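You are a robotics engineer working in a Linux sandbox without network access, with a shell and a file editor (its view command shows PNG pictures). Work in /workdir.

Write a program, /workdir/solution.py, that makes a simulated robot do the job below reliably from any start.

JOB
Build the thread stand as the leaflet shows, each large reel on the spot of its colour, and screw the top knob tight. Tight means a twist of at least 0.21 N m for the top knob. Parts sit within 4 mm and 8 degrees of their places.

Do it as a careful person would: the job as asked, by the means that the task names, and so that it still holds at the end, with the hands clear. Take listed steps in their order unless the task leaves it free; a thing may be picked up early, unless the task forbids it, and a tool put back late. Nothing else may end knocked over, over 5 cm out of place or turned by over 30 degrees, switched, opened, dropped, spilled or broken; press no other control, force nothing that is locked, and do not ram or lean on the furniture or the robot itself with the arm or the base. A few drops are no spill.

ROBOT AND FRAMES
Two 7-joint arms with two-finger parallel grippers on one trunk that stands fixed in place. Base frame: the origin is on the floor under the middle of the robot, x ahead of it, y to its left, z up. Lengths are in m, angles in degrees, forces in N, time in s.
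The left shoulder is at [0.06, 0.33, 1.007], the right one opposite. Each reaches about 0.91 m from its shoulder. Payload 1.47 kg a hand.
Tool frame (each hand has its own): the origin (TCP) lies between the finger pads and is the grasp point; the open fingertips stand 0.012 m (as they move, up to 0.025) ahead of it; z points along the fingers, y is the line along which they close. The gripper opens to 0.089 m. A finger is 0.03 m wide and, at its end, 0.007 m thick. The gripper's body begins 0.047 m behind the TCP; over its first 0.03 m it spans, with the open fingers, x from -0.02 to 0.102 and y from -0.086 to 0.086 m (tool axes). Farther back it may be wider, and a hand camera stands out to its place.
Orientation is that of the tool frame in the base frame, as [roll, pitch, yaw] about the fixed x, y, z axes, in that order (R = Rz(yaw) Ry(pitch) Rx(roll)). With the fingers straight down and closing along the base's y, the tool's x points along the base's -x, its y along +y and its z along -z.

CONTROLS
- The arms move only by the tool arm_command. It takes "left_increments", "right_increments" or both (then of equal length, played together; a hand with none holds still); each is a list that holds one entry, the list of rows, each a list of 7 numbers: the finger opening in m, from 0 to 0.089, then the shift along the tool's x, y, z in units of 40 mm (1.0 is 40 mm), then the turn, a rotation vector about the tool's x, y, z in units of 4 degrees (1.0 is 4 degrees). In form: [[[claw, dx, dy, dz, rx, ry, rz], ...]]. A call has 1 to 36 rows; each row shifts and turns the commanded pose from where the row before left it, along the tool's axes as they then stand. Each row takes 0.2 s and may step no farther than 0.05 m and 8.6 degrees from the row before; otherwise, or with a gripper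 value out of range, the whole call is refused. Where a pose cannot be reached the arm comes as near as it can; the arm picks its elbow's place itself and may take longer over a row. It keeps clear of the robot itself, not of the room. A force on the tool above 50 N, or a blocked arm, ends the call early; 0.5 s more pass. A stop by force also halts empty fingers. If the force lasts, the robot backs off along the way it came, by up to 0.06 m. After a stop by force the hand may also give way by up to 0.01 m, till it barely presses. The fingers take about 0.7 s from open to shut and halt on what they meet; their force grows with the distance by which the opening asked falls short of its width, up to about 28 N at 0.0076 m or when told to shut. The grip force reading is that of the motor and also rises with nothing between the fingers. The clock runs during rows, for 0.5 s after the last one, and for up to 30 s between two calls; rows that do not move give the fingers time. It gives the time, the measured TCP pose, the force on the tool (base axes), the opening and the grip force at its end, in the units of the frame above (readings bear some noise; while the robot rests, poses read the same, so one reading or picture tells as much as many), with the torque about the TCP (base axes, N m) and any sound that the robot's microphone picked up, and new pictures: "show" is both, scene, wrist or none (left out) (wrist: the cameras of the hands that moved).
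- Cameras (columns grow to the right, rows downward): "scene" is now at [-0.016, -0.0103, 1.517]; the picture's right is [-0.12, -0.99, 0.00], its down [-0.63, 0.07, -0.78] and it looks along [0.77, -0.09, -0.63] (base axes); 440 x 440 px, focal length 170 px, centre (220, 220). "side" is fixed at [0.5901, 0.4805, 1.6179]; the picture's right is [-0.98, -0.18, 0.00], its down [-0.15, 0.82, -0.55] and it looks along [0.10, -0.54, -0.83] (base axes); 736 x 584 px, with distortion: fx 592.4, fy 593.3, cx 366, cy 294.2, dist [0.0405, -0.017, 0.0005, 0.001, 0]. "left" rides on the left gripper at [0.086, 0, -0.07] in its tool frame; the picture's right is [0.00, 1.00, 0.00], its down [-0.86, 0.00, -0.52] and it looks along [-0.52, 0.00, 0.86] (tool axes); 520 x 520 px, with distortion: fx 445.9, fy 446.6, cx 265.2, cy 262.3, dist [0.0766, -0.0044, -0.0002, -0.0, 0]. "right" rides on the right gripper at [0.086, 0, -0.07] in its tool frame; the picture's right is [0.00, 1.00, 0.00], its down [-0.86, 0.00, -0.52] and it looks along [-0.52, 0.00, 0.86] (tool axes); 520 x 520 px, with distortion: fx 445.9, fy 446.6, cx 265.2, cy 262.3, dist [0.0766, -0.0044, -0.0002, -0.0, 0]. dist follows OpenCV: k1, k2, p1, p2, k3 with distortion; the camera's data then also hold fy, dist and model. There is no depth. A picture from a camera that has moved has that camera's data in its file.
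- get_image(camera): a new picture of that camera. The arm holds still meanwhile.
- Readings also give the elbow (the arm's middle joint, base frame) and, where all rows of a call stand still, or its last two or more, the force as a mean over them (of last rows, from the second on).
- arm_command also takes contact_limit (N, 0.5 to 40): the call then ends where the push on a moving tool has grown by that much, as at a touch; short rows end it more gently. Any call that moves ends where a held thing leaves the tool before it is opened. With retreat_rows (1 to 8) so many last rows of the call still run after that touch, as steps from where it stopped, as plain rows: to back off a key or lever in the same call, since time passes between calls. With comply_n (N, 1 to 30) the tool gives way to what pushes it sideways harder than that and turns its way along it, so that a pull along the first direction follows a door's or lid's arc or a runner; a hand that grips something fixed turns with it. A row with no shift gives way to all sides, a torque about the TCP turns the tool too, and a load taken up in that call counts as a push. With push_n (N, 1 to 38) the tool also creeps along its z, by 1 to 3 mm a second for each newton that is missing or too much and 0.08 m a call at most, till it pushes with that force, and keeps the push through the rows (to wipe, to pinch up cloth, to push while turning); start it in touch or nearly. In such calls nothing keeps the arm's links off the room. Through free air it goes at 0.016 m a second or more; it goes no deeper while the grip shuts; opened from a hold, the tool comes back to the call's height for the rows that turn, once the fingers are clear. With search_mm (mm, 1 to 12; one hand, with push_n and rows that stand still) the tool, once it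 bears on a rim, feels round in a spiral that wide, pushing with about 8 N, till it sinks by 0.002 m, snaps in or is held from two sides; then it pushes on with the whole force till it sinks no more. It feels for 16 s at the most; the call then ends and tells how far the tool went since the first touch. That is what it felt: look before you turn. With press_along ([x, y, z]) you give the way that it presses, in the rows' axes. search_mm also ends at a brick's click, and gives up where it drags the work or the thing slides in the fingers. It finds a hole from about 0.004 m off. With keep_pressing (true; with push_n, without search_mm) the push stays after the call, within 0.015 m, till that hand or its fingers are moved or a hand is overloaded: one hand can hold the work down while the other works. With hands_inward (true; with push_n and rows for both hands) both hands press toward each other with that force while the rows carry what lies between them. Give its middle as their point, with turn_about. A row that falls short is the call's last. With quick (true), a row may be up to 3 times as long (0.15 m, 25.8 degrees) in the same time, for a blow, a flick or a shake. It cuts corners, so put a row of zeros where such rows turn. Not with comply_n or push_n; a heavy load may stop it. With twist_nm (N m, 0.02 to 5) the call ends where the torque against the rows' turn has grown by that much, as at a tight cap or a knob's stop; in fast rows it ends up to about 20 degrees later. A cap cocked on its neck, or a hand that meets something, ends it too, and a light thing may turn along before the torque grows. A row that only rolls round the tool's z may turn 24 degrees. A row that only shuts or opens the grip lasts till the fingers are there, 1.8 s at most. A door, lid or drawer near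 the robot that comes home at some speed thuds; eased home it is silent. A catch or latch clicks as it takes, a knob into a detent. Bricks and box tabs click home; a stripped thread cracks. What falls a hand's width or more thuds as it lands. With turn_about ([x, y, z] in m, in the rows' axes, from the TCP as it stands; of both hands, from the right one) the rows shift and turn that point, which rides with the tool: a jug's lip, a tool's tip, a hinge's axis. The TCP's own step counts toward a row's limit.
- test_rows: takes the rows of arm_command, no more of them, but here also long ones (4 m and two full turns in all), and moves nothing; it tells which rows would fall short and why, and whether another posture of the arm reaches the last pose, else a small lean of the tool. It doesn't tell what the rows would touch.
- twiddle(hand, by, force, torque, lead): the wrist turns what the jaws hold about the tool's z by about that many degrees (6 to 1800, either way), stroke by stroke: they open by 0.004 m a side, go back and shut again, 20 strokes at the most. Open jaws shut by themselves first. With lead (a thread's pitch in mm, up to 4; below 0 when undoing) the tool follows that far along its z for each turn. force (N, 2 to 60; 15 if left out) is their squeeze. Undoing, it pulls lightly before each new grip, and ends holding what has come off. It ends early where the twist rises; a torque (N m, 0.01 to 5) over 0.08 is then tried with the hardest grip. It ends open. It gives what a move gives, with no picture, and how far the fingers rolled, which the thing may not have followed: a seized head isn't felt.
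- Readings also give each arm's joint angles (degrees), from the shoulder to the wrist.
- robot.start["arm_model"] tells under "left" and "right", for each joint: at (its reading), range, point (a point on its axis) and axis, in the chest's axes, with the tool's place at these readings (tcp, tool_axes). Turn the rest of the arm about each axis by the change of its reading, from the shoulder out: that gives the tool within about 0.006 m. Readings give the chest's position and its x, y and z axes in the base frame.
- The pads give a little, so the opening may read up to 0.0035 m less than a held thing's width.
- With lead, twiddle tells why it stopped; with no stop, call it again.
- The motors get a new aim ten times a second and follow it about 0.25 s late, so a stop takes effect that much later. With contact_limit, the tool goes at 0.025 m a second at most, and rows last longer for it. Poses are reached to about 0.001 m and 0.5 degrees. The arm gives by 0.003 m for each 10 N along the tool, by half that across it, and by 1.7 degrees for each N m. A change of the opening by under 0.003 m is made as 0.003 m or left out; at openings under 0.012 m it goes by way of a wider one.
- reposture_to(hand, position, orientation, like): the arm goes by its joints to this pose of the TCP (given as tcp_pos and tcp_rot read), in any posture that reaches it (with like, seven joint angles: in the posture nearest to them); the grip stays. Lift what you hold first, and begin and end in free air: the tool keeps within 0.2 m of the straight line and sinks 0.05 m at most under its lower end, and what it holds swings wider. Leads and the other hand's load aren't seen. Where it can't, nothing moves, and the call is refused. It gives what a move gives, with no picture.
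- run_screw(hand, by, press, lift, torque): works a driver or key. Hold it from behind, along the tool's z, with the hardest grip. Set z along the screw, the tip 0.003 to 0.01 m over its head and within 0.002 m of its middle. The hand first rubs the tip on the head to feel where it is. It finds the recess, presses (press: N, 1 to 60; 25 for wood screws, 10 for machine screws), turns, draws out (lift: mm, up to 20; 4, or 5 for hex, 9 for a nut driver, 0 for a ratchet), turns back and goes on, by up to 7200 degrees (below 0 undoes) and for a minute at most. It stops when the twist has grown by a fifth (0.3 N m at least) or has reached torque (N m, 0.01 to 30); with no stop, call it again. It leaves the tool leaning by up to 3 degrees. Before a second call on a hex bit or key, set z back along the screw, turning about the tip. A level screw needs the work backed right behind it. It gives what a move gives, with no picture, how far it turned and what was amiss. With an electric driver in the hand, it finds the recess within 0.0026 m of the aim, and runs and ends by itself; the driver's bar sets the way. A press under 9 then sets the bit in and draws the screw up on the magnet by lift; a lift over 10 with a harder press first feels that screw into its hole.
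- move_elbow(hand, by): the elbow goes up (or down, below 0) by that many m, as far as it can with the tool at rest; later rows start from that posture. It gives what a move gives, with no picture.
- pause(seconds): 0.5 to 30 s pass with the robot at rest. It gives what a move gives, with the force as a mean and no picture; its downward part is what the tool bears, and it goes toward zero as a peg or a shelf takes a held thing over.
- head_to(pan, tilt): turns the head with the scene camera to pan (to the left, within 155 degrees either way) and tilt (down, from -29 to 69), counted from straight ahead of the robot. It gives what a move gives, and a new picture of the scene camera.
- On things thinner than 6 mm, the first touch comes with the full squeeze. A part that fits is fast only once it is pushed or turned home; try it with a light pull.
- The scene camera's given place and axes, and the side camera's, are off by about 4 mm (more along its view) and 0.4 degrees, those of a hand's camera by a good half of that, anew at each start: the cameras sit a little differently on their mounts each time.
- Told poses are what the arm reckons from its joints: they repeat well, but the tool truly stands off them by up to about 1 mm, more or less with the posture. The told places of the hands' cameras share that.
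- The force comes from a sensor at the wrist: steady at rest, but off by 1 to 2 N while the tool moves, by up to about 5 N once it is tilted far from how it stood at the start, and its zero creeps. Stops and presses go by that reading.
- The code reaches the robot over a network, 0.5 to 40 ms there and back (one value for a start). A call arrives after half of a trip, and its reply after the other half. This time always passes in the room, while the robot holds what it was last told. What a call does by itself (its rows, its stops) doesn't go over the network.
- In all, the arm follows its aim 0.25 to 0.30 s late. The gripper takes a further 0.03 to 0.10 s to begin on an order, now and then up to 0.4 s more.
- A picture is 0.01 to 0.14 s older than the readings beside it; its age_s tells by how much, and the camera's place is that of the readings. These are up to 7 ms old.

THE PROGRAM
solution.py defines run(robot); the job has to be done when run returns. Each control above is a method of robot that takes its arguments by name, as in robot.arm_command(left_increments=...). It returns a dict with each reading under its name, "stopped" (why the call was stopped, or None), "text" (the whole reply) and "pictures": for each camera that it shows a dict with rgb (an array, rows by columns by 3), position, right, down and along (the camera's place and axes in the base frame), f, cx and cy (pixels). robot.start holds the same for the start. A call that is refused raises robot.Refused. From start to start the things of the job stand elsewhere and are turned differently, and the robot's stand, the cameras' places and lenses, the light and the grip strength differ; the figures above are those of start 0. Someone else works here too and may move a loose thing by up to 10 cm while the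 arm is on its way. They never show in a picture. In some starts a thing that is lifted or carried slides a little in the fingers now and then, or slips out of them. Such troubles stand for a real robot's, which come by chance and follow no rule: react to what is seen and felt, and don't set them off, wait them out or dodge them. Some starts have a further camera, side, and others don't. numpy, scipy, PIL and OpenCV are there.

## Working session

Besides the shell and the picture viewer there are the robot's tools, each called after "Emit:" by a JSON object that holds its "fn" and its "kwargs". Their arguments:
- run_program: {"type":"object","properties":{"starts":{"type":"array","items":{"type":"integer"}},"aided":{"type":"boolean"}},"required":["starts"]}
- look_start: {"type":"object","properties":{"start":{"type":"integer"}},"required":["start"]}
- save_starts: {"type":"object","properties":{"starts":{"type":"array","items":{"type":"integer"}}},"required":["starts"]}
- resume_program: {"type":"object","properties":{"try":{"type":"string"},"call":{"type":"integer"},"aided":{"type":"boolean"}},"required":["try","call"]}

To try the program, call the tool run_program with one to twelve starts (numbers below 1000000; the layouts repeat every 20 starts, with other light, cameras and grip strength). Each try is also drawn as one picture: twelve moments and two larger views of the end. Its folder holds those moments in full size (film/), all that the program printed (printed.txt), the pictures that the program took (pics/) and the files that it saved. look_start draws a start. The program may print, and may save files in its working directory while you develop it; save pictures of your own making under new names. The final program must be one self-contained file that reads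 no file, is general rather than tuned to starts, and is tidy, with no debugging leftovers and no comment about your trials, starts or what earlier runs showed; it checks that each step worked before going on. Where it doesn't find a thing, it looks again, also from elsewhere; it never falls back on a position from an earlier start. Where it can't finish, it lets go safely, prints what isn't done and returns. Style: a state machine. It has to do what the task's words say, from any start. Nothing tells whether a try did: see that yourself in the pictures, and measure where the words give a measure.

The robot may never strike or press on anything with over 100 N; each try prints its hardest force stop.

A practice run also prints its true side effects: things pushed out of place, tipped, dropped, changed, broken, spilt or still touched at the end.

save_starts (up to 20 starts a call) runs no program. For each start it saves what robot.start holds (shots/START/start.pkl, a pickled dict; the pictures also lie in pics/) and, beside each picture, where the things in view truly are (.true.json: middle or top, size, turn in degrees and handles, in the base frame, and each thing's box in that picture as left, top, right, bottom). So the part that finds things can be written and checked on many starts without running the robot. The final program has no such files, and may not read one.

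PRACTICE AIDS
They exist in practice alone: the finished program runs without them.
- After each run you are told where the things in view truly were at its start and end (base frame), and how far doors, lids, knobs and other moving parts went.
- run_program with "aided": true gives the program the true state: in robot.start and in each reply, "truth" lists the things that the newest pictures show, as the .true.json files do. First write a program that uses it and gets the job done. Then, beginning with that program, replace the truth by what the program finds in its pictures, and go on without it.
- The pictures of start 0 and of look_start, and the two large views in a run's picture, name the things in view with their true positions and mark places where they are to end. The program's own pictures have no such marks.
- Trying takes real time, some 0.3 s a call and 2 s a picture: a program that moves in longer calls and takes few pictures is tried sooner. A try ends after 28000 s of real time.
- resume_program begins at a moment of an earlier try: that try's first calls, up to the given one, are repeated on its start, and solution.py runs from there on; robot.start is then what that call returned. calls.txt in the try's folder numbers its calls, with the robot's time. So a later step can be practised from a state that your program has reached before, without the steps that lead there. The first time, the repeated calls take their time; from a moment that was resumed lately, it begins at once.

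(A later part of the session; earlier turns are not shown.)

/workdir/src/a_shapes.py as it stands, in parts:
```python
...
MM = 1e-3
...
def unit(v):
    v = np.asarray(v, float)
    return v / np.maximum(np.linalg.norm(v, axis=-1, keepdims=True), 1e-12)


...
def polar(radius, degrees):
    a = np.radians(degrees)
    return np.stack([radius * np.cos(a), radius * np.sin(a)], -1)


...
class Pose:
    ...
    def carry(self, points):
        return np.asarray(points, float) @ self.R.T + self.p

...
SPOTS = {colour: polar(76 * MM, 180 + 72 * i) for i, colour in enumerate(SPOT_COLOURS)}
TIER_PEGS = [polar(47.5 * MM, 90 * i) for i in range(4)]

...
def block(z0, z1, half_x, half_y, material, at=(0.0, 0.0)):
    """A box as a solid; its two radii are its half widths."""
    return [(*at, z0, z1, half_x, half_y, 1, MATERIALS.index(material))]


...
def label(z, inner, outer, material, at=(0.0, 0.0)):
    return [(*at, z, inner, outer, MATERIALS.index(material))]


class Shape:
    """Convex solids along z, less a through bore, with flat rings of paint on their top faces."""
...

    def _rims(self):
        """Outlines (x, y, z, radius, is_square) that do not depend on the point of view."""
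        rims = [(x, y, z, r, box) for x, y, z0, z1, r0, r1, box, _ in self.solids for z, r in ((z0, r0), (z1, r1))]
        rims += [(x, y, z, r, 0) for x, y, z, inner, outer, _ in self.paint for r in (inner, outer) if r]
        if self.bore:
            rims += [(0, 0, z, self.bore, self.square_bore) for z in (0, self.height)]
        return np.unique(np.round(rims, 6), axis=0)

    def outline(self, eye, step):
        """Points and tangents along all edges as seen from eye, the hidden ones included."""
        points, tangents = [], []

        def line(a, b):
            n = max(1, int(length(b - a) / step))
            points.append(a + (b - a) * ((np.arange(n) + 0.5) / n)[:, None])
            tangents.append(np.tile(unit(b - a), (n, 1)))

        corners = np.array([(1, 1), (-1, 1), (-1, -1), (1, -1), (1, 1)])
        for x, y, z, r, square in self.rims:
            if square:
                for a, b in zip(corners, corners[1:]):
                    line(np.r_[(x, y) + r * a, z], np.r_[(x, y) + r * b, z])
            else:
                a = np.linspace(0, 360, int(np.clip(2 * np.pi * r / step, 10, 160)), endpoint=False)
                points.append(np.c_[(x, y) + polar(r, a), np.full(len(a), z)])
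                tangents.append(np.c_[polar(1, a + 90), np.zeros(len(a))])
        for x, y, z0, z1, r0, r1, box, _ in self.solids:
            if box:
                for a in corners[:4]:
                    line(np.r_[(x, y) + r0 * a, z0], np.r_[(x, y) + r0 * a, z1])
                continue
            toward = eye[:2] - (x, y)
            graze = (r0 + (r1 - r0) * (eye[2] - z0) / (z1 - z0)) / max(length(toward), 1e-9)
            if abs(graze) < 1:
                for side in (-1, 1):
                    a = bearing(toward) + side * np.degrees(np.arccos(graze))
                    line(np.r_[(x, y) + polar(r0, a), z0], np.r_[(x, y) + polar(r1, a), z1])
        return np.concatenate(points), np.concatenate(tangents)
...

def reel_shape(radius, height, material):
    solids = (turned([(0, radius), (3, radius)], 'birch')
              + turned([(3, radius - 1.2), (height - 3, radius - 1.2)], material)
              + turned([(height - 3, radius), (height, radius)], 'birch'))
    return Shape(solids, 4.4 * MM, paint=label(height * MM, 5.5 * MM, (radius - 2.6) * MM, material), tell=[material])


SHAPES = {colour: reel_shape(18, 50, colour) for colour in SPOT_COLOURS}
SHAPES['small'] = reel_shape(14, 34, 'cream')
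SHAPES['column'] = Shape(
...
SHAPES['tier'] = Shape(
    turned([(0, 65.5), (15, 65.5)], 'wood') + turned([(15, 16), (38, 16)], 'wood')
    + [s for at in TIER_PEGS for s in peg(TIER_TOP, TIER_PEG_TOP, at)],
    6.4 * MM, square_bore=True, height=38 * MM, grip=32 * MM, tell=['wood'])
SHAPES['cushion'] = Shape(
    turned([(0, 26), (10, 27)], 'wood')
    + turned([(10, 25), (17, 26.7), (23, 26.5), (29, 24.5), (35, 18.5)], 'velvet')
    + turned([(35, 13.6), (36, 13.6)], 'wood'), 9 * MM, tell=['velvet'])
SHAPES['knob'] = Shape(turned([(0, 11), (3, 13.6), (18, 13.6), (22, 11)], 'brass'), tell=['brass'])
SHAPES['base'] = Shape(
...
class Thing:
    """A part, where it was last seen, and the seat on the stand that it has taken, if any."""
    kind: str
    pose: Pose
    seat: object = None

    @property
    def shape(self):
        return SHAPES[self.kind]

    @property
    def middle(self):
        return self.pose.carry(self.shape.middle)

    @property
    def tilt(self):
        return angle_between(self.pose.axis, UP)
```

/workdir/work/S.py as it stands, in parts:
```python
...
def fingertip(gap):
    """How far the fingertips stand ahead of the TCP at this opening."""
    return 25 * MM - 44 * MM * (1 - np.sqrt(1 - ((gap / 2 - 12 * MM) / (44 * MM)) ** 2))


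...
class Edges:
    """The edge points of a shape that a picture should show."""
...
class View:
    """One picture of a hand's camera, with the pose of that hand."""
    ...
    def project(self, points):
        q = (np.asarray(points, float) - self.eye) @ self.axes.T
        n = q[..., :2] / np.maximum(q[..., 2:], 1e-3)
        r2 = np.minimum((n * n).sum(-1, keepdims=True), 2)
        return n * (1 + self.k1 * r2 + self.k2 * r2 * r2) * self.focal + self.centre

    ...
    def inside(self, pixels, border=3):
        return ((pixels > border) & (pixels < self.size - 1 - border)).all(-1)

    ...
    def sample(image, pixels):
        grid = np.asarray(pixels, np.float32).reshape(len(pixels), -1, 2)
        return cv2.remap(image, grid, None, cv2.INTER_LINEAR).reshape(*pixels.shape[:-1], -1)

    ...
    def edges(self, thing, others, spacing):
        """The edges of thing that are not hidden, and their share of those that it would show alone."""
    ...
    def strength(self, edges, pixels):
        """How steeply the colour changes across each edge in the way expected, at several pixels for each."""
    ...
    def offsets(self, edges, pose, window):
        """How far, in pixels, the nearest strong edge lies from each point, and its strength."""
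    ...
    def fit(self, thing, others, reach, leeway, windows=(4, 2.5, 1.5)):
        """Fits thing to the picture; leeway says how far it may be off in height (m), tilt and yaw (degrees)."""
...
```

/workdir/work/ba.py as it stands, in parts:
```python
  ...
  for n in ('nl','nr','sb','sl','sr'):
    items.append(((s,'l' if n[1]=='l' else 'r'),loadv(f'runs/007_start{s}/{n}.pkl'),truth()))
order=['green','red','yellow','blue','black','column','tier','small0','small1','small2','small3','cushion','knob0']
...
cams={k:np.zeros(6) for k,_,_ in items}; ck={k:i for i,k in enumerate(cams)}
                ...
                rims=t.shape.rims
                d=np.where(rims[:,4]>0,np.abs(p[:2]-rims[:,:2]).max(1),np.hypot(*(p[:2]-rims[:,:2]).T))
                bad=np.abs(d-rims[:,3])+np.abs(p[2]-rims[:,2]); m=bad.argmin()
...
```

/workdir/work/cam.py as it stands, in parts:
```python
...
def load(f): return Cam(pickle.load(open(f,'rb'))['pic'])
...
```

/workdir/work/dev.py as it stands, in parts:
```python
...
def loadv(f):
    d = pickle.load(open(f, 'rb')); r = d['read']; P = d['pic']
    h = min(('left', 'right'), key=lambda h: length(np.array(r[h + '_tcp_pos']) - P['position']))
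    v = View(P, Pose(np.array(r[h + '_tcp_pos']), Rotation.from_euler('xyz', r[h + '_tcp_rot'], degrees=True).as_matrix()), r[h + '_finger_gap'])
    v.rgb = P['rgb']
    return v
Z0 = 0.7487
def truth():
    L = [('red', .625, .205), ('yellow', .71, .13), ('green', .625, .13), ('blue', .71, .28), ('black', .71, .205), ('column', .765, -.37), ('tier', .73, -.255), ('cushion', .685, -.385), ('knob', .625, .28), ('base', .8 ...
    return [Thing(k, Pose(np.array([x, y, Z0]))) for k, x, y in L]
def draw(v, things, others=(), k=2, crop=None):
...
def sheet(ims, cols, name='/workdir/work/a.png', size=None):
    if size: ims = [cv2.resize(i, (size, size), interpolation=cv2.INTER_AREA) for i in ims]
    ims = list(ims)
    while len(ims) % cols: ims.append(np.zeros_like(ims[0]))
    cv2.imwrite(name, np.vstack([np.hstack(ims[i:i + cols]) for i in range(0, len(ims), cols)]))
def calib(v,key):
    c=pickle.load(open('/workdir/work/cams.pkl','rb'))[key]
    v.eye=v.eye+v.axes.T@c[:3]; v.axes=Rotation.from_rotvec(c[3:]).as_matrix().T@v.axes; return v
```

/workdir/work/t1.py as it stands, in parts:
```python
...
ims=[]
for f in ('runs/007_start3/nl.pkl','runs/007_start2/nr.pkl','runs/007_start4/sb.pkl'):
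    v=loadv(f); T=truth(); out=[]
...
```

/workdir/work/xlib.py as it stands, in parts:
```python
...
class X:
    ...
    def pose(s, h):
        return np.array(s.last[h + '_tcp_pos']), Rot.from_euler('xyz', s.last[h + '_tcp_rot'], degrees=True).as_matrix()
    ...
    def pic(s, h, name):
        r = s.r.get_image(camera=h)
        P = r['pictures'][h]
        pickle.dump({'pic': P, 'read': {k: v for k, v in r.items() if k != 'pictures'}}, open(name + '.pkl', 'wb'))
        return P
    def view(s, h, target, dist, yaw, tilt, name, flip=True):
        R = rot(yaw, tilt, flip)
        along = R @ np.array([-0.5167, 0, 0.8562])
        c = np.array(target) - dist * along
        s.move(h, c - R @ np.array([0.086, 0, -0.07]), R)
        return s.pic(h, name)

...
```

View /workdir/work/a.png

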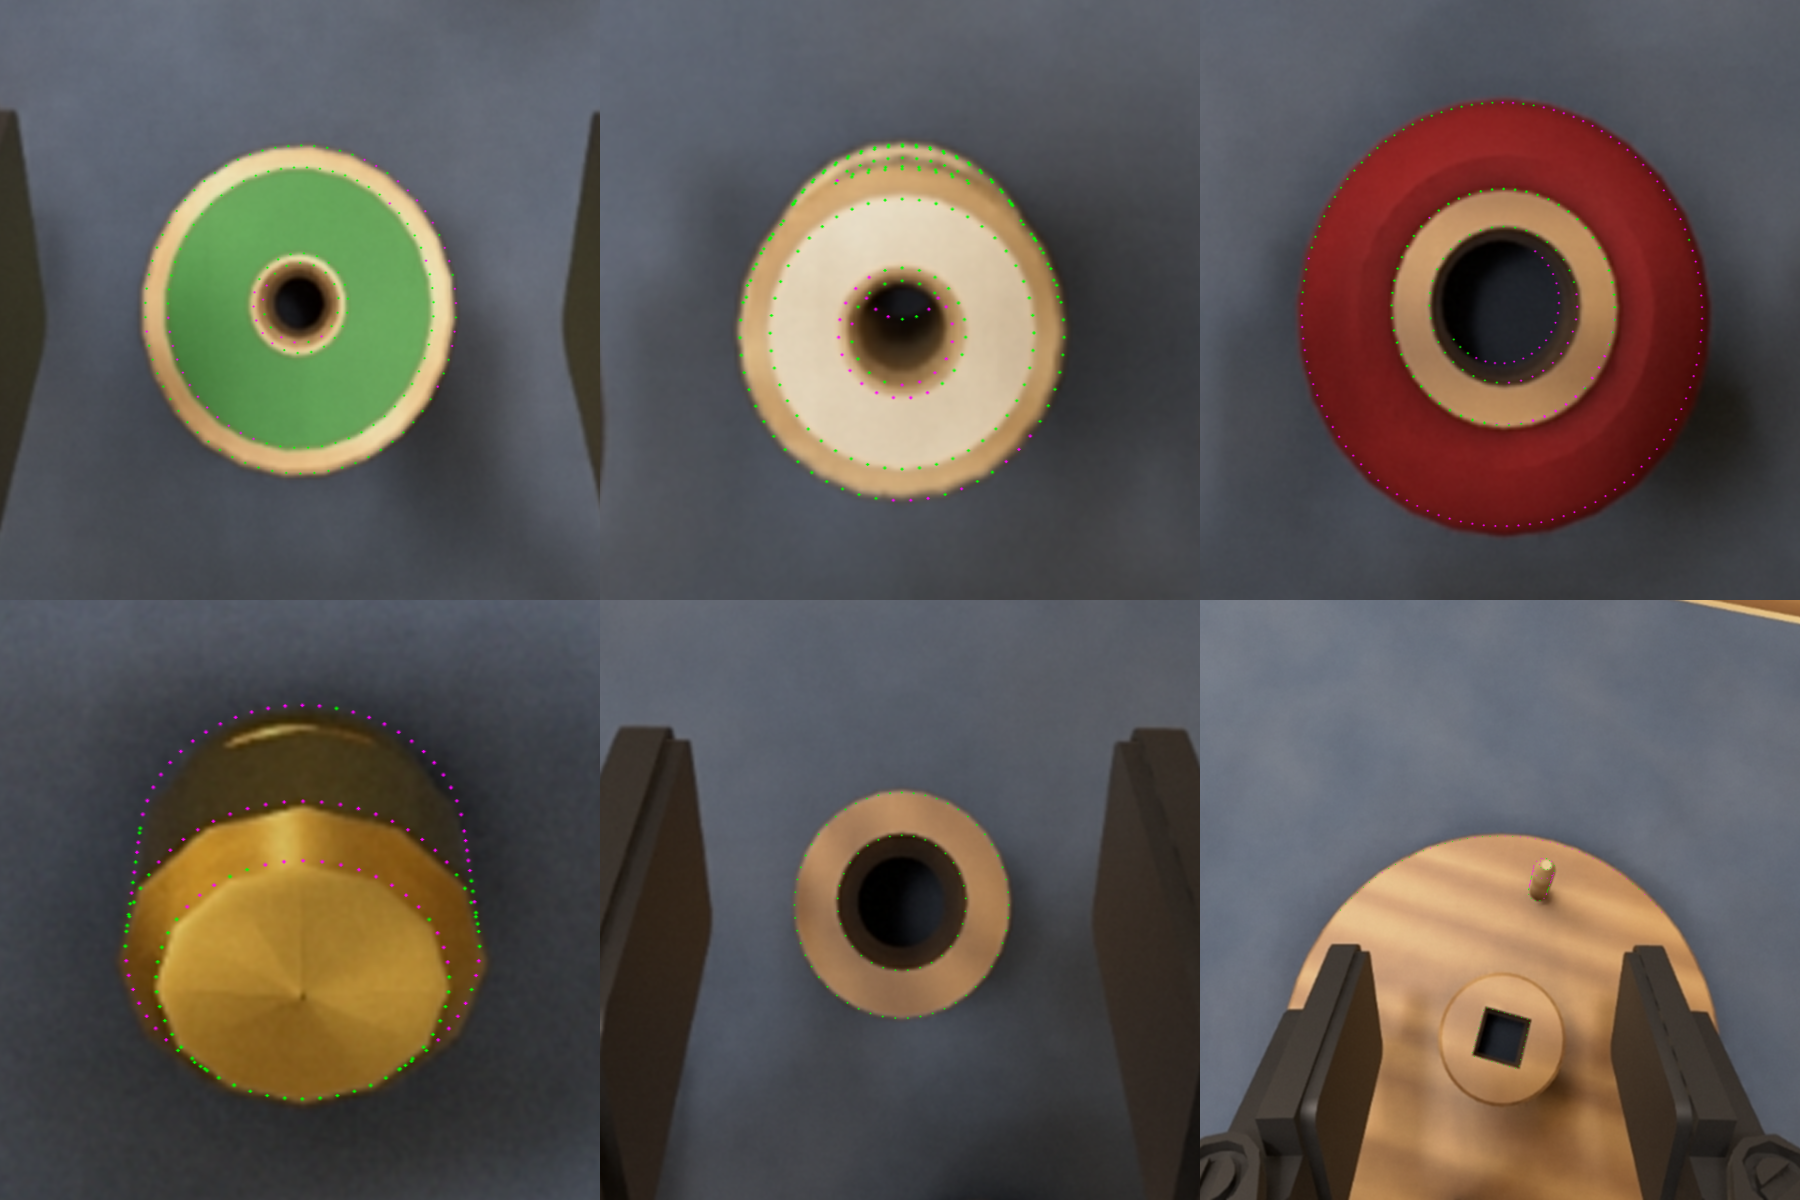

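```bash
cd /workdir; python3 - <<'E'
s=open('src/a_shapes.py').read()
s=s.replace("polar(47.5 * MM,","polar(47 * MM,")
s=s.replace("def reel_shape(radius, height, material):","def reel_shape(radius, height, label_hole, material):").replace("label(height * MM, 5.5 * MM,","label(height * MM, label_hole * MM,")
s=s.replace("reel_shape(18, 50, colour)","reel_shape(18, 50, 5.6, colour)").replace("reel_shape(14, 34, 'cream')","reel_shape(14, 34, 5, 'cream')")
s=s.replace("(17, 26.7), (23, 26.5), (29, 24.5), (35, 18.5)","(17, 26.6), (23, 26.7), (29, 25.8), (35, 19)")
s=s.replace("(15, 16), (38, 16)","(15, 16.2), (38, 16.2)").replace("6.4 * MM, square","6.3 * MM, square")
s=s.replace("[(0, 11), (3, 13.6), (18, 13.6), (22, 11)]","[(0, 11), (3, 13), (18.6, 13.6), (22, 11)]")
open('src/a_shapes.py','w').write(s)
E
cat > work/t4.py <<'E'
from dev import *
ims=[]
def ov(v,gap,crop):
    k=4; im=cv2.resize(np.ascontiguousarray(v.rgb[:,:,::-1]),None,fx=k,fy=k,interpolation=cv2.INTER_CUBIC)
    im=np.clip(255*(im/255.)**.6,0,255).astype(np.uint8)
    tip=fingertip(gap)
    for sd in (-1,1):
        y=sd*gap/2
        for a,b in (((.015,y,tip),(-.015,y,tip)),((-.015,y,tip),(-.015,y,tip-.04)),((.015,y,tip),(.015,y,tip-.04)),((.015,y,tip),(.015,y+sd*.007,tip)),((.015,y+sd*.007,tip),(.015,y+sd*.007,tip-.04))):
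            for p in v.project(v.tool.carry(np.linspace(a,b,12))): cv2.circle(im,tuple(np.round(((p+.5)*k-.5)*16).astype(int)),24,(0,255,0),-1,cv2.LINE_AA,4)
    x,y,w=crop; return im[y*k:(y+w)*k,x*k:(x+w)*k]
for f,key,cr in (('runs/007_start3/nl.pkl',(3,'l'),(0,320,200)),('runs/007_start4/sb.pkl',(4,'r'),(320,320,200)),('runs/006_start0/column_pre.pkl',(0,'r'),(50,260,260))):
    d=pickle.load(open(f,'rb')); g=d['read']['left_finger_gap' if key[1]=='l' else 'right_finger_gap']; print(g,fingertip(g))
    ims.append(ov(calib(loadv(f),key),g,cr))
sheet(ims,3,size=650)
import json
for s in range(20):
    P=pickle.load(open(f'shots/{s}/start.pkl','rb'))['pictures']['scene']; v=View(P,Pose(np.zeros(3)),.05)
    print(s,[tuple(v.sample(v.image,v.project(np.r_[np.array([.8,-.05])+at*1.1,Z0+.024])[None,None])[0,0].astype(int)//26) for at in SPOTS.values()].__repr__().replace('np.int64','').replace('(','').replace('), ','').replace('))',' ').replace(')',''),end=' | ')
E
python3 work/t4.py
```

```text
0.0888 0.010769783338143397
0.0888 0.010769783338143397
0.0452 0.023704098163993582
0 [843665443457443 ] | 1 [832110463446433 ] | 2 [832984463335443 ] | 3 [832431443556432 ] | 4 [832995664666432 ] | 5 [843994363347333 ] | 6 [722654453445332 ] | 7 [732984463557332 ] | 8 [833995574556432 ] | 9 [843995463447332 ] | 10 [844985463446443 ] | 11 [832665463346333 ] | 12 [876665786457554 ] | 13 [833985573446332 ] | 14 [833984574557332 ] | 15 [832994463456332 ] | 16 [833995564447333 ] | 17 [832763463446332 ] | 18 [733655232235332 ] | 19 [833984464457333 ] | 
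```

View /workdir/work/a.png

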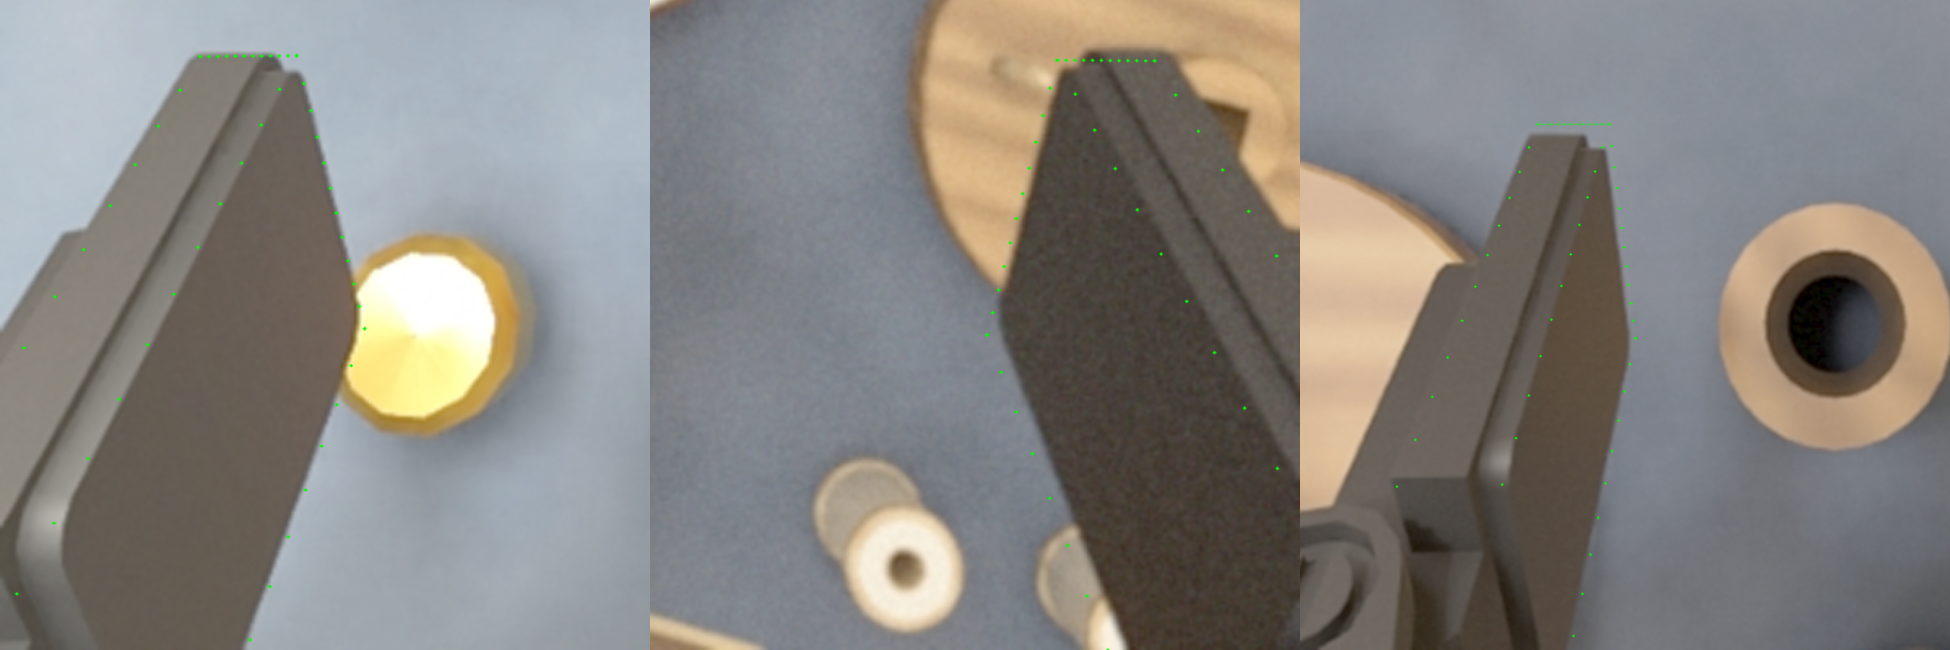

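```bash
cd /workdir; python3 - <<'E'
s=open('src/a_shapes.py').read()
a=s.index("    def _rims(self):"); b=s.index("    def outline(")
s=s[:a]+'''    def _rims(self):
        """Outlines (x, y, z, half width in x and in y, is_box) that do not depend on the point of view."""
        rims = [(x, y, z, *((r0, r1) if box else (r, r)), box)
                for x, y, z0, z1, r0, r1, box, _ in self.solids for z, r in ((z0, r0), (z1, r1))]
        rims += [(x, y, z, r, r, 0) for x, y, z, inner, outer, _ in self.paint for r in (inner, outer) if r]
        if self.bore:
            rims += [(0, 0, z, self.bore, self.bore, self.square_bore) for z in (0, self.height)]
        return np.unique(np.round(rims, 6), axis=0)

'''+s[b:]
s=s.replace('''        for x, y, z, r, square in self.rims:
            if square:
                for a, b in zip(corners, corners[1:]):
                    line(np.r_[(x, y) + r * a, z], np.r_[(x, y) + r * b, z])''','''        for x, y, z, r, across, box in self.rims:
            if box:
                for a, b in zip(corners, corners[1:]):
                    line(np.r_[(x, y) + a * (r, across), z], np.r_[(x, y) + b * (r, across), z])''')
s=s.replace("line(np.r_[(x, y) + r0 * a, z0], np.r_[(x, y) + r0 * a, z1])","line(np.r_[(x, y) + a * (r0, r1), z0], np.r_[(x, y) + a * (r0, r1), z1])")
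s=s.replace('''    seat: object = None

    @property
    def shape(self):
        return SHAPES[self.kind]
''','''    seat: object = None

    @property
    def shape(self):
        return SHAPES[self.kind]
''')
open('src/a_shapes.py','w').write(s)
E
sed -i 's/rims\[:,4\]>0/rims[:,5]>0/' work/ba.py
cat > work/t5.py <<'E'
from dev import *
import S
from scipy.optimize import least_squares
V=[(s,n,calib(loadv(f'runs/007_start{s}/{n}.pkl'),(s,'l' if n[1]=='l' else 'r'))) for s in range(1,9) for n in ('sl','sr','nl','nr','sb')]
nofing=Shape(block(-1,-.999,1e-4,1e-4,'finger'))
def mk(q):
    y0,hx,tz,y1,hx2,tz2=q*MM; sol=[]
    for sd in (-1,1):
        sol+=block(-.012,tz,hx,.0012,'finger',(0,sd*(y0+.0012)))
        sol+=block(-.012,tz2,hx2,(y1-y0-.0024)/2,'finger',(0,sd*((y1+y0+.0024)/2)))
    return Shape(sol)
q=np.array([44.9,14.5,10.3,52,15,11.])
for it in range(3):
    S.SHAPES['f']=mk(q); R=[]
    for s,n,v in V:
        v.fingers=nofing; t=Thing('f',v.tool); e,_=v.edges(t,[],4); off,st=v.offsets(e,t.pose,4)
        w=t.pose.carry(e.points); px=v.project(w)
        push=np.stack([((v.project(w+1e-5*d)-px)*e.normals).sum(1) for d in t.pose.R.T],1)/1e-5*MM
        for p,u,o,k in zip(e.points/MM,push,off,st):
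            if k<3: continue
            J=np.zeros(6); pad=abs(p[1])<q[0]+2.39; sy=np.sign(p[1])
            if abs(abs(p[1])-q[0])<.01: J[0]=u[1]*sy
            if abs(abs(p[1])-q[3])<.01: J[3]=u[1]*sy
            i=1 if pad else 4
            if abs(abs(p[0])-q[i])<.01: J[i]=u[0]*np.sign(p[0])
            if abs(p[2]-q[i+1])<.01: J[i+1]=u[2]
            R.append(np.r_[J,o])
    R=np.array(R); r=least_squares(lambda x:np.r_[R[:,:6]@x-R[:,6],x*3],np.zeros(6),loss='cauchy',f_scale=1); q=q+r.x; print(np.round(q,2),len(R),np.median(abs(r.fun)))
S.SHAPES['f']=mk(q); cams=pickle.load(open('work/cams.pkl','rb')); E=[]
for s,n,_ in V:
    v=loadv(f'runs/007_start{s}/{n}.pkl'); v.fingers=nofing
    r=v.fit(Thing('f',v.tool),[],.008,(.02,.1,.1),windows=(12,8,5,3,2))
    c=np.array([0,0,.01]); d=-(r.pose.carry(c)-v.tool.carry(c))@v.axes.T*1e3; c=cams[(s,'l' if n[1]=='l' else 'r')][:3]*1e3
    E.append(d-c)
    if n in('sl','sr'): print(s,n,np.round(d,1),np.round(d-c,1),round(r.score,2),r.support)
print(np.round(np.mean(E,0),2),np.round(np.std(E,0),2),np.round(np.abs(E).max(0),2))
E
python3 work/t5.py
```

```text
[44.58 14.86 10.63 52.53 14.04 12.  ] 4208 1.4066538526989754
[44.41 14.74 10.57 52.68 13.76 12.3 ] 4433 1.3612337358541886
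[44.33 14.57 10.47 52.84 13.53 12.56] 4458 1.3428912709394796
1 sl [ 1.4 -0.7 -0.4] [ 0.3  0.3 -0.2] 0.67 136
1 sr [ 1.5  1.5 -1.6] [ 0.3  0.  -0.3] 0.69 143
2 sl [-2.1 -0.5  1.1] [-0.8  0.5  0.2] 0.75 131
2 sr [-0.7  2.3 -3.5] [ 2.   0.7 -0.8] 0.61 133
3 sl [-2.3  0.6 -3.5] [ 0.3  1.  -0.2] 0.65 135
3 sr [-0.8 -0.5  0.5] [ 0.1 -0.3 -0.5] 0.75 128
4 sl [-0.8  0.7 -4.7] [ 3.1  0.3 -0.6] 0.61 132
4 sr [ 0.2  1.4 -3.2] [-1.1  1.5 -0.1] 0.63 136
5 sl [-0.5  0.  -0.6] [-0.6  1.   3.5] 0.28 58
5 sr [ 0.3 -2.3 -1.5] [2.2 0.6 0.4] 0.73 131
6 sl [-2.6  1.8  0.2] [-0.1  1.5  1.5] 0.65 131
6 sr [-0.1  0.5  1. ] [0.2 0.9 0.5] 0.68 130
7 sl [ 0.3 -4.6  0.3] [ 1.3 -4.7 -2.4] 0.5 76
7 sr [ 1.1  0.9 -1.1] [-0.7  0.3 -0.1] 0.66 136
8 sl [-2.2 -0.7  0.1] [-1.1  0.2 -0.2] 0.66 132
8 sr [ 0.9  2.4 -1.3] [0.9 0.5 0.5] 0.64 135
[ 0.42  0.28 -0.06] [1.1  1.21 0.88] [3.27 4.68 3.51]
```

```bash
cd /workdir; cat >> work/t5.py <<'E'
ims=[]
for s,n in ((5,'sl'),(7,'sl'),(4,'sl'),(2,'sr')):
    v=loadv(f'runs/007_start{s}/{n}.pkl'); v.fingers=nofing
    r=v.fit(Thing('f',v.tool),[],.008,(.02,.1,.1),windows=(12,8,5,3,2))
    v.rgb=np.clip(255*(v.rgb/255.)**.6,0,255).astype(np.uint8)
    im=draw(v,[Thing('f',r.pose)],k=3); ims.append(np.hstack([im[960:,:390],im[960:,-390:]]))
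sheet(ims,2)
E
python3 work/t5.py >/dev/null
```

```text
(no output)
```

View /workdir/work/a.png

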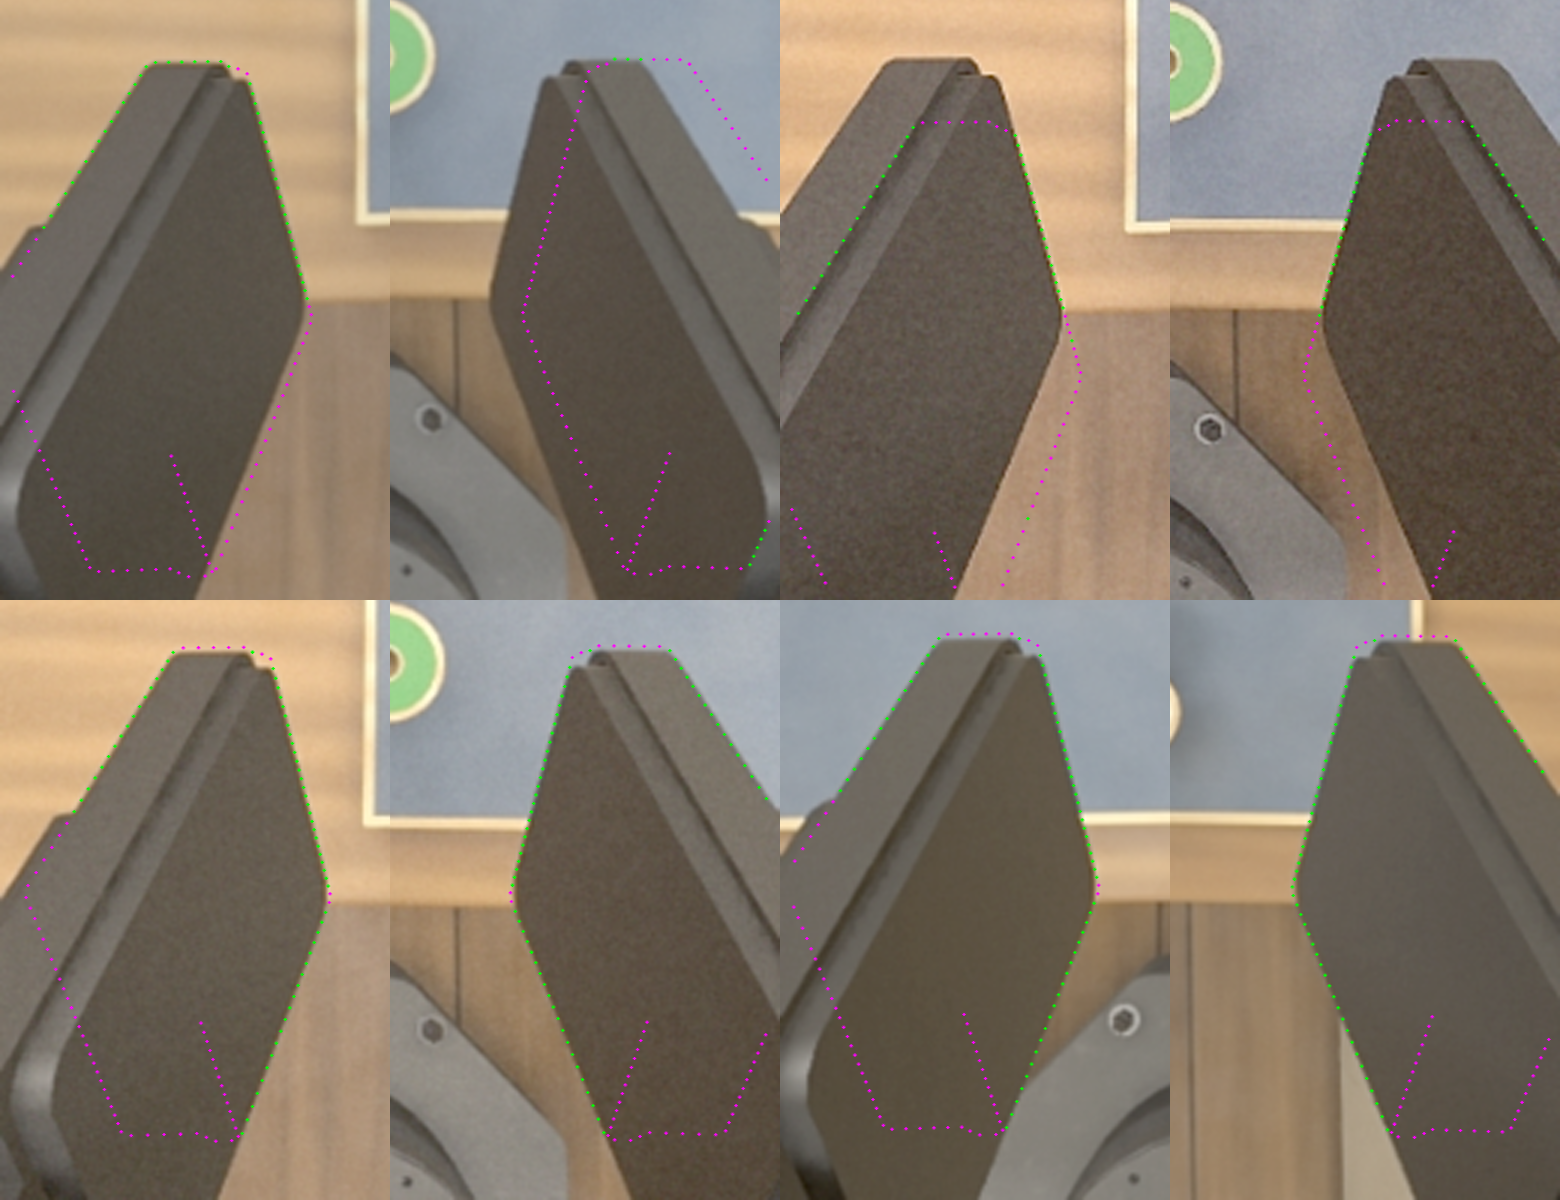

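```bash
cd /workdir; cat > work/t5.py <<'E'
from dev import *
from scipy.optimize import least_squares
def segs(q):
    y0,hx,tz,y1,tz2=q
    return np.array([[(12,y0,tz),(-12,y0,tz)],[(-hx,y0,7),(-hx,y0,-12)],[(15,y1,9),(15,y1,3)],[(15,47.5,tz2),(15,51.5,tz2)]])*MM
def fedges(v,q):
    S_=segs(q); P=np.concatenate([np.linspace(a,b,8) for a,b in S_]); T=np.repeat(unit(S_[:,1]-S_[:,0]),8,0)
    P=np.r_[P,P*(1,-1,1)]; T=np.r_[T,T*(1,-1,1)]
    px=v.project(v.tool.carry(P)); n=unit(v.project(v.tool.carry(P+1e-4*T))-px)[:,::-1]*(1,-1)
    inner=v.project(v.tool.carry(np.c_[0*P[:,0],np.sign(P[:,1])*.046,0*P[:,0]+.003]))
    n*=np.sign(((px-inner)*n).sum(1))[:,None]
    return Edges(P,n,np.tile(unit([1,1,1.]),(len(P),1)),np.ones(len(P)),np.zeros(len(P),bool))
def cal(v,q):
    e=fedges(v,q); best=np.zeros(3)
    for step,n in ((.6*MM,14),(.2*MM,4),(.05*MM,4)):
        g=np.arange(-n,n+1)*step; sh=best+np.stack(np.meshgrid(g,g,g),-1).reshape(-1,3)
        st=v.strength(e,v.project(v.tool.carry(e.points[:,None]+sh))); m=(st/(st+8)).mean(0); best=sh[m.argmax()]
    return best,m.max(),(st[:,m.argmax()]>2).mean()
V=[(s,n,loadv(f'runs/007_start{s}/{n}.pkl')) for s in range(1,9) for n in ('sl','sr','nl','nr','sb')]
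q=np.array([44.4,14.5,10.5,52.,11.5]); cams=pickle.load(open('work/cams.pkl','rb'))
for it in range(2):
    R=[];E=[];B={}
    for s,n,v in V:
        t0=time.time(); b,m,f=cal(v,q); e=fedges(v,q); off,st=v.offsets(e,Pose(v.tool.carry(b),v.tool.R),4); R.append(off.reshape(2,4,8))
        d=-(v.tool.R@b)@v.axes.T*1e3; k=(s,'l' if n[1]=='l' else 'r'); E.append(d-cams[k][:3]*1e3); B.setdefault(k,[]).append(np.r_[d,f])
    print('off px',np.round(np.median(R,axis=(0,3)),2).tolist(),'dBA',np.round(np.mean(E,0),2),np.round(np.std(E,0),2),time.time()-t0)
    print('mean',np.round(np.mean([np.mean(b,0) for b in B.values()],0),2),'sd',np.round(np.std([np.mean(b,0) for b in B.values()],0),2),'repeat',np.round(np.max([np.ptp(b,axis=0) for b in B.values()],0),2),min(np.min(np.array(b)[:,3]) for b in B.values()))
    break
for use in (0,1):
  E={}
  for s,n,v in V:
    if n not in('nl','nr'): continue
    v=loadv(f'runs/007_start{s}/{n}.pkl'); T=truth()
    if use: v.eye=v.eye-v.tool.R@cal(v,q)[0]
    d=[]
    for t in T:
        if t.kind in('base','knob') or not v.inside(v.project(t.middle)): continue
        r=v.fit(t,[o for o in T if o is not t],0.008,(0.02,0.5,5),windows=(5,4,2.5,1.5,1.5))
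        if r.in_view>.9 and r.support>60: d.append((r.pose.p-t.pose.p)*1e3)
    E.setdefault(n,[]).append(np.median(d,0))
  for n in E: print(use,n,np.round(np.mean(E[n],0),2),np.round(np.std(E[n],0),2))
E
python3 work/t5.py
```

```text
off px [[1.07, -0.38, 0.87, -0.65], [0.89, -0.37, 0.72, -1.02]] dBA [ 0.44 -0.1   0.05] [1.1  0.53 0.61] 0.34058594703674316
mean [-0.34 -0.16 -1.15  0.96] sd [1.28 1.24 2.33 0.03] repeat [0.75 0.5  0.73 0.2 ] 0.765625
0 nl [ 0.22 -1.38 -2.3 ] [0.91 1.79 2.66]
0 nr [ 0.28 -0.18 -1.91] [1.9  1.73 1.31]
1 nl [ 0.43 -0.51 -1.29] [0.62 1.26 0.79]
1 nr [-0.03 -0.33 -0.66] [0.43 1.11 0.3 ]
```

```bash
cd /workdir; python3 - <<'E'
s=open('work/t5.py').read()
s=s.replace("for it in range(2):","for it in range(4):").replace("    break\n","""    o=np.median(R,axis=(0,1,3)); D=np.mean([np.mean(b,0) for b in B.values()],0)[:3]
    def px(q):
        v=V[0][2]; e0=fedges(v,q0); return ((v.project(v.tool.carry(fedges(v,q).points))-v.project(v.tool.carry(e0.points)))*e0.normals).sum(1).reshape(2,4,8).mean((0,2))
    q0=q.copy(); v=V[0][2]; e0=fedges(v,q0); sh=-(D*(1,0,1)*MM)@v.axes
    o=o+((v.project(v.tool.carry(e0.points)+sh)-v.project(v.tool.carry(e0.points)))*e0.normals).sum(1).reshape(2,4,8).mean((0,2))
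    q=least_squares(lambda q:np.r_[px(q)-o,.3*(q-[44.4,14.5,10.5,52,11.5])*[3,1,1,1,1]],q).x; print(np.round(q,2))
""")
open('work/t5.py','w').write(s)
E
python3 work/t5.py
```

```text
off px [[1.07, -0.38, 0.87, -0.65], [0.89, -0.37, 0.72, -1.02]] dBA [ 0.44 -0.1   0.05] [1.1  0.53 0.61] 0.285686731338501
mean [-0.34 -0.16 -1.15  0.96] sd [1.28 1.24 2.33 0.03] repeat [0.75 0.5  0.73 0.2 ] 0.765625
[44.2  14.43 11.56 51.78 11.5 ]
off px [[0.08, -0.07, 0.13, 0.01], [-0.11, -0.04, 0.07, -0.12]] dBA [ 0.44 -0.08  1.13] [1.1  0.52 0.61] 0.30687427520751953
mean [-0.34 -0.13 -0.07  0.95] sd [1.27 1.21 2.34 0.03] repeat [0.75 0.53 0.57 0.2 ] 0.765625
[44.2  14.42 11.58 51.78 11.49]
off px [[0.04, -0.08, 0.09, 0.04], [-0.14, -0.04, 0.06, -0.11]] dBA [ 0.45 -0.08  1.15] [1.1  0.52 0.61] 0.2844719886779785
mean [-0.34 -0.14 -0.05  0.95] sd [1.27 1.21 2.33 0.03] repeat [0.75 0.51 0.64 0.2 ] 0.765625
[44.2  14.42 11.58 51.78 11.5 ]
off px [[0.05, -0.07, 0.09, 0.01], [-0.12, -0.05, 0.06, -0.1]] dBA [ 0.44 -0.08  1.15] [1.1  0.52 0.61] 0.2919769287109375
mean [-0.34 -0.13 -0.05  0.95] sd [1.27 1.21 2.33 0.03] repeat [0.75 0.53 0.64 0.2 ] 0.765625
[44.2  14.42 11.58 51.78 11.49]
0 nl [ 0.22 -1.38 -2.3 ] [0.91 1.79 2.66]
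0 nr [ 0.28 -0.18 -1.91] [1.9  1.73 1.31]
1 nl [ 0.68 -0.58 -2.32] [0.58 1.26 0.8 ]
1 nr [ 0.27 -0.3  -1.69] [0.44 1.11 0.32]
```

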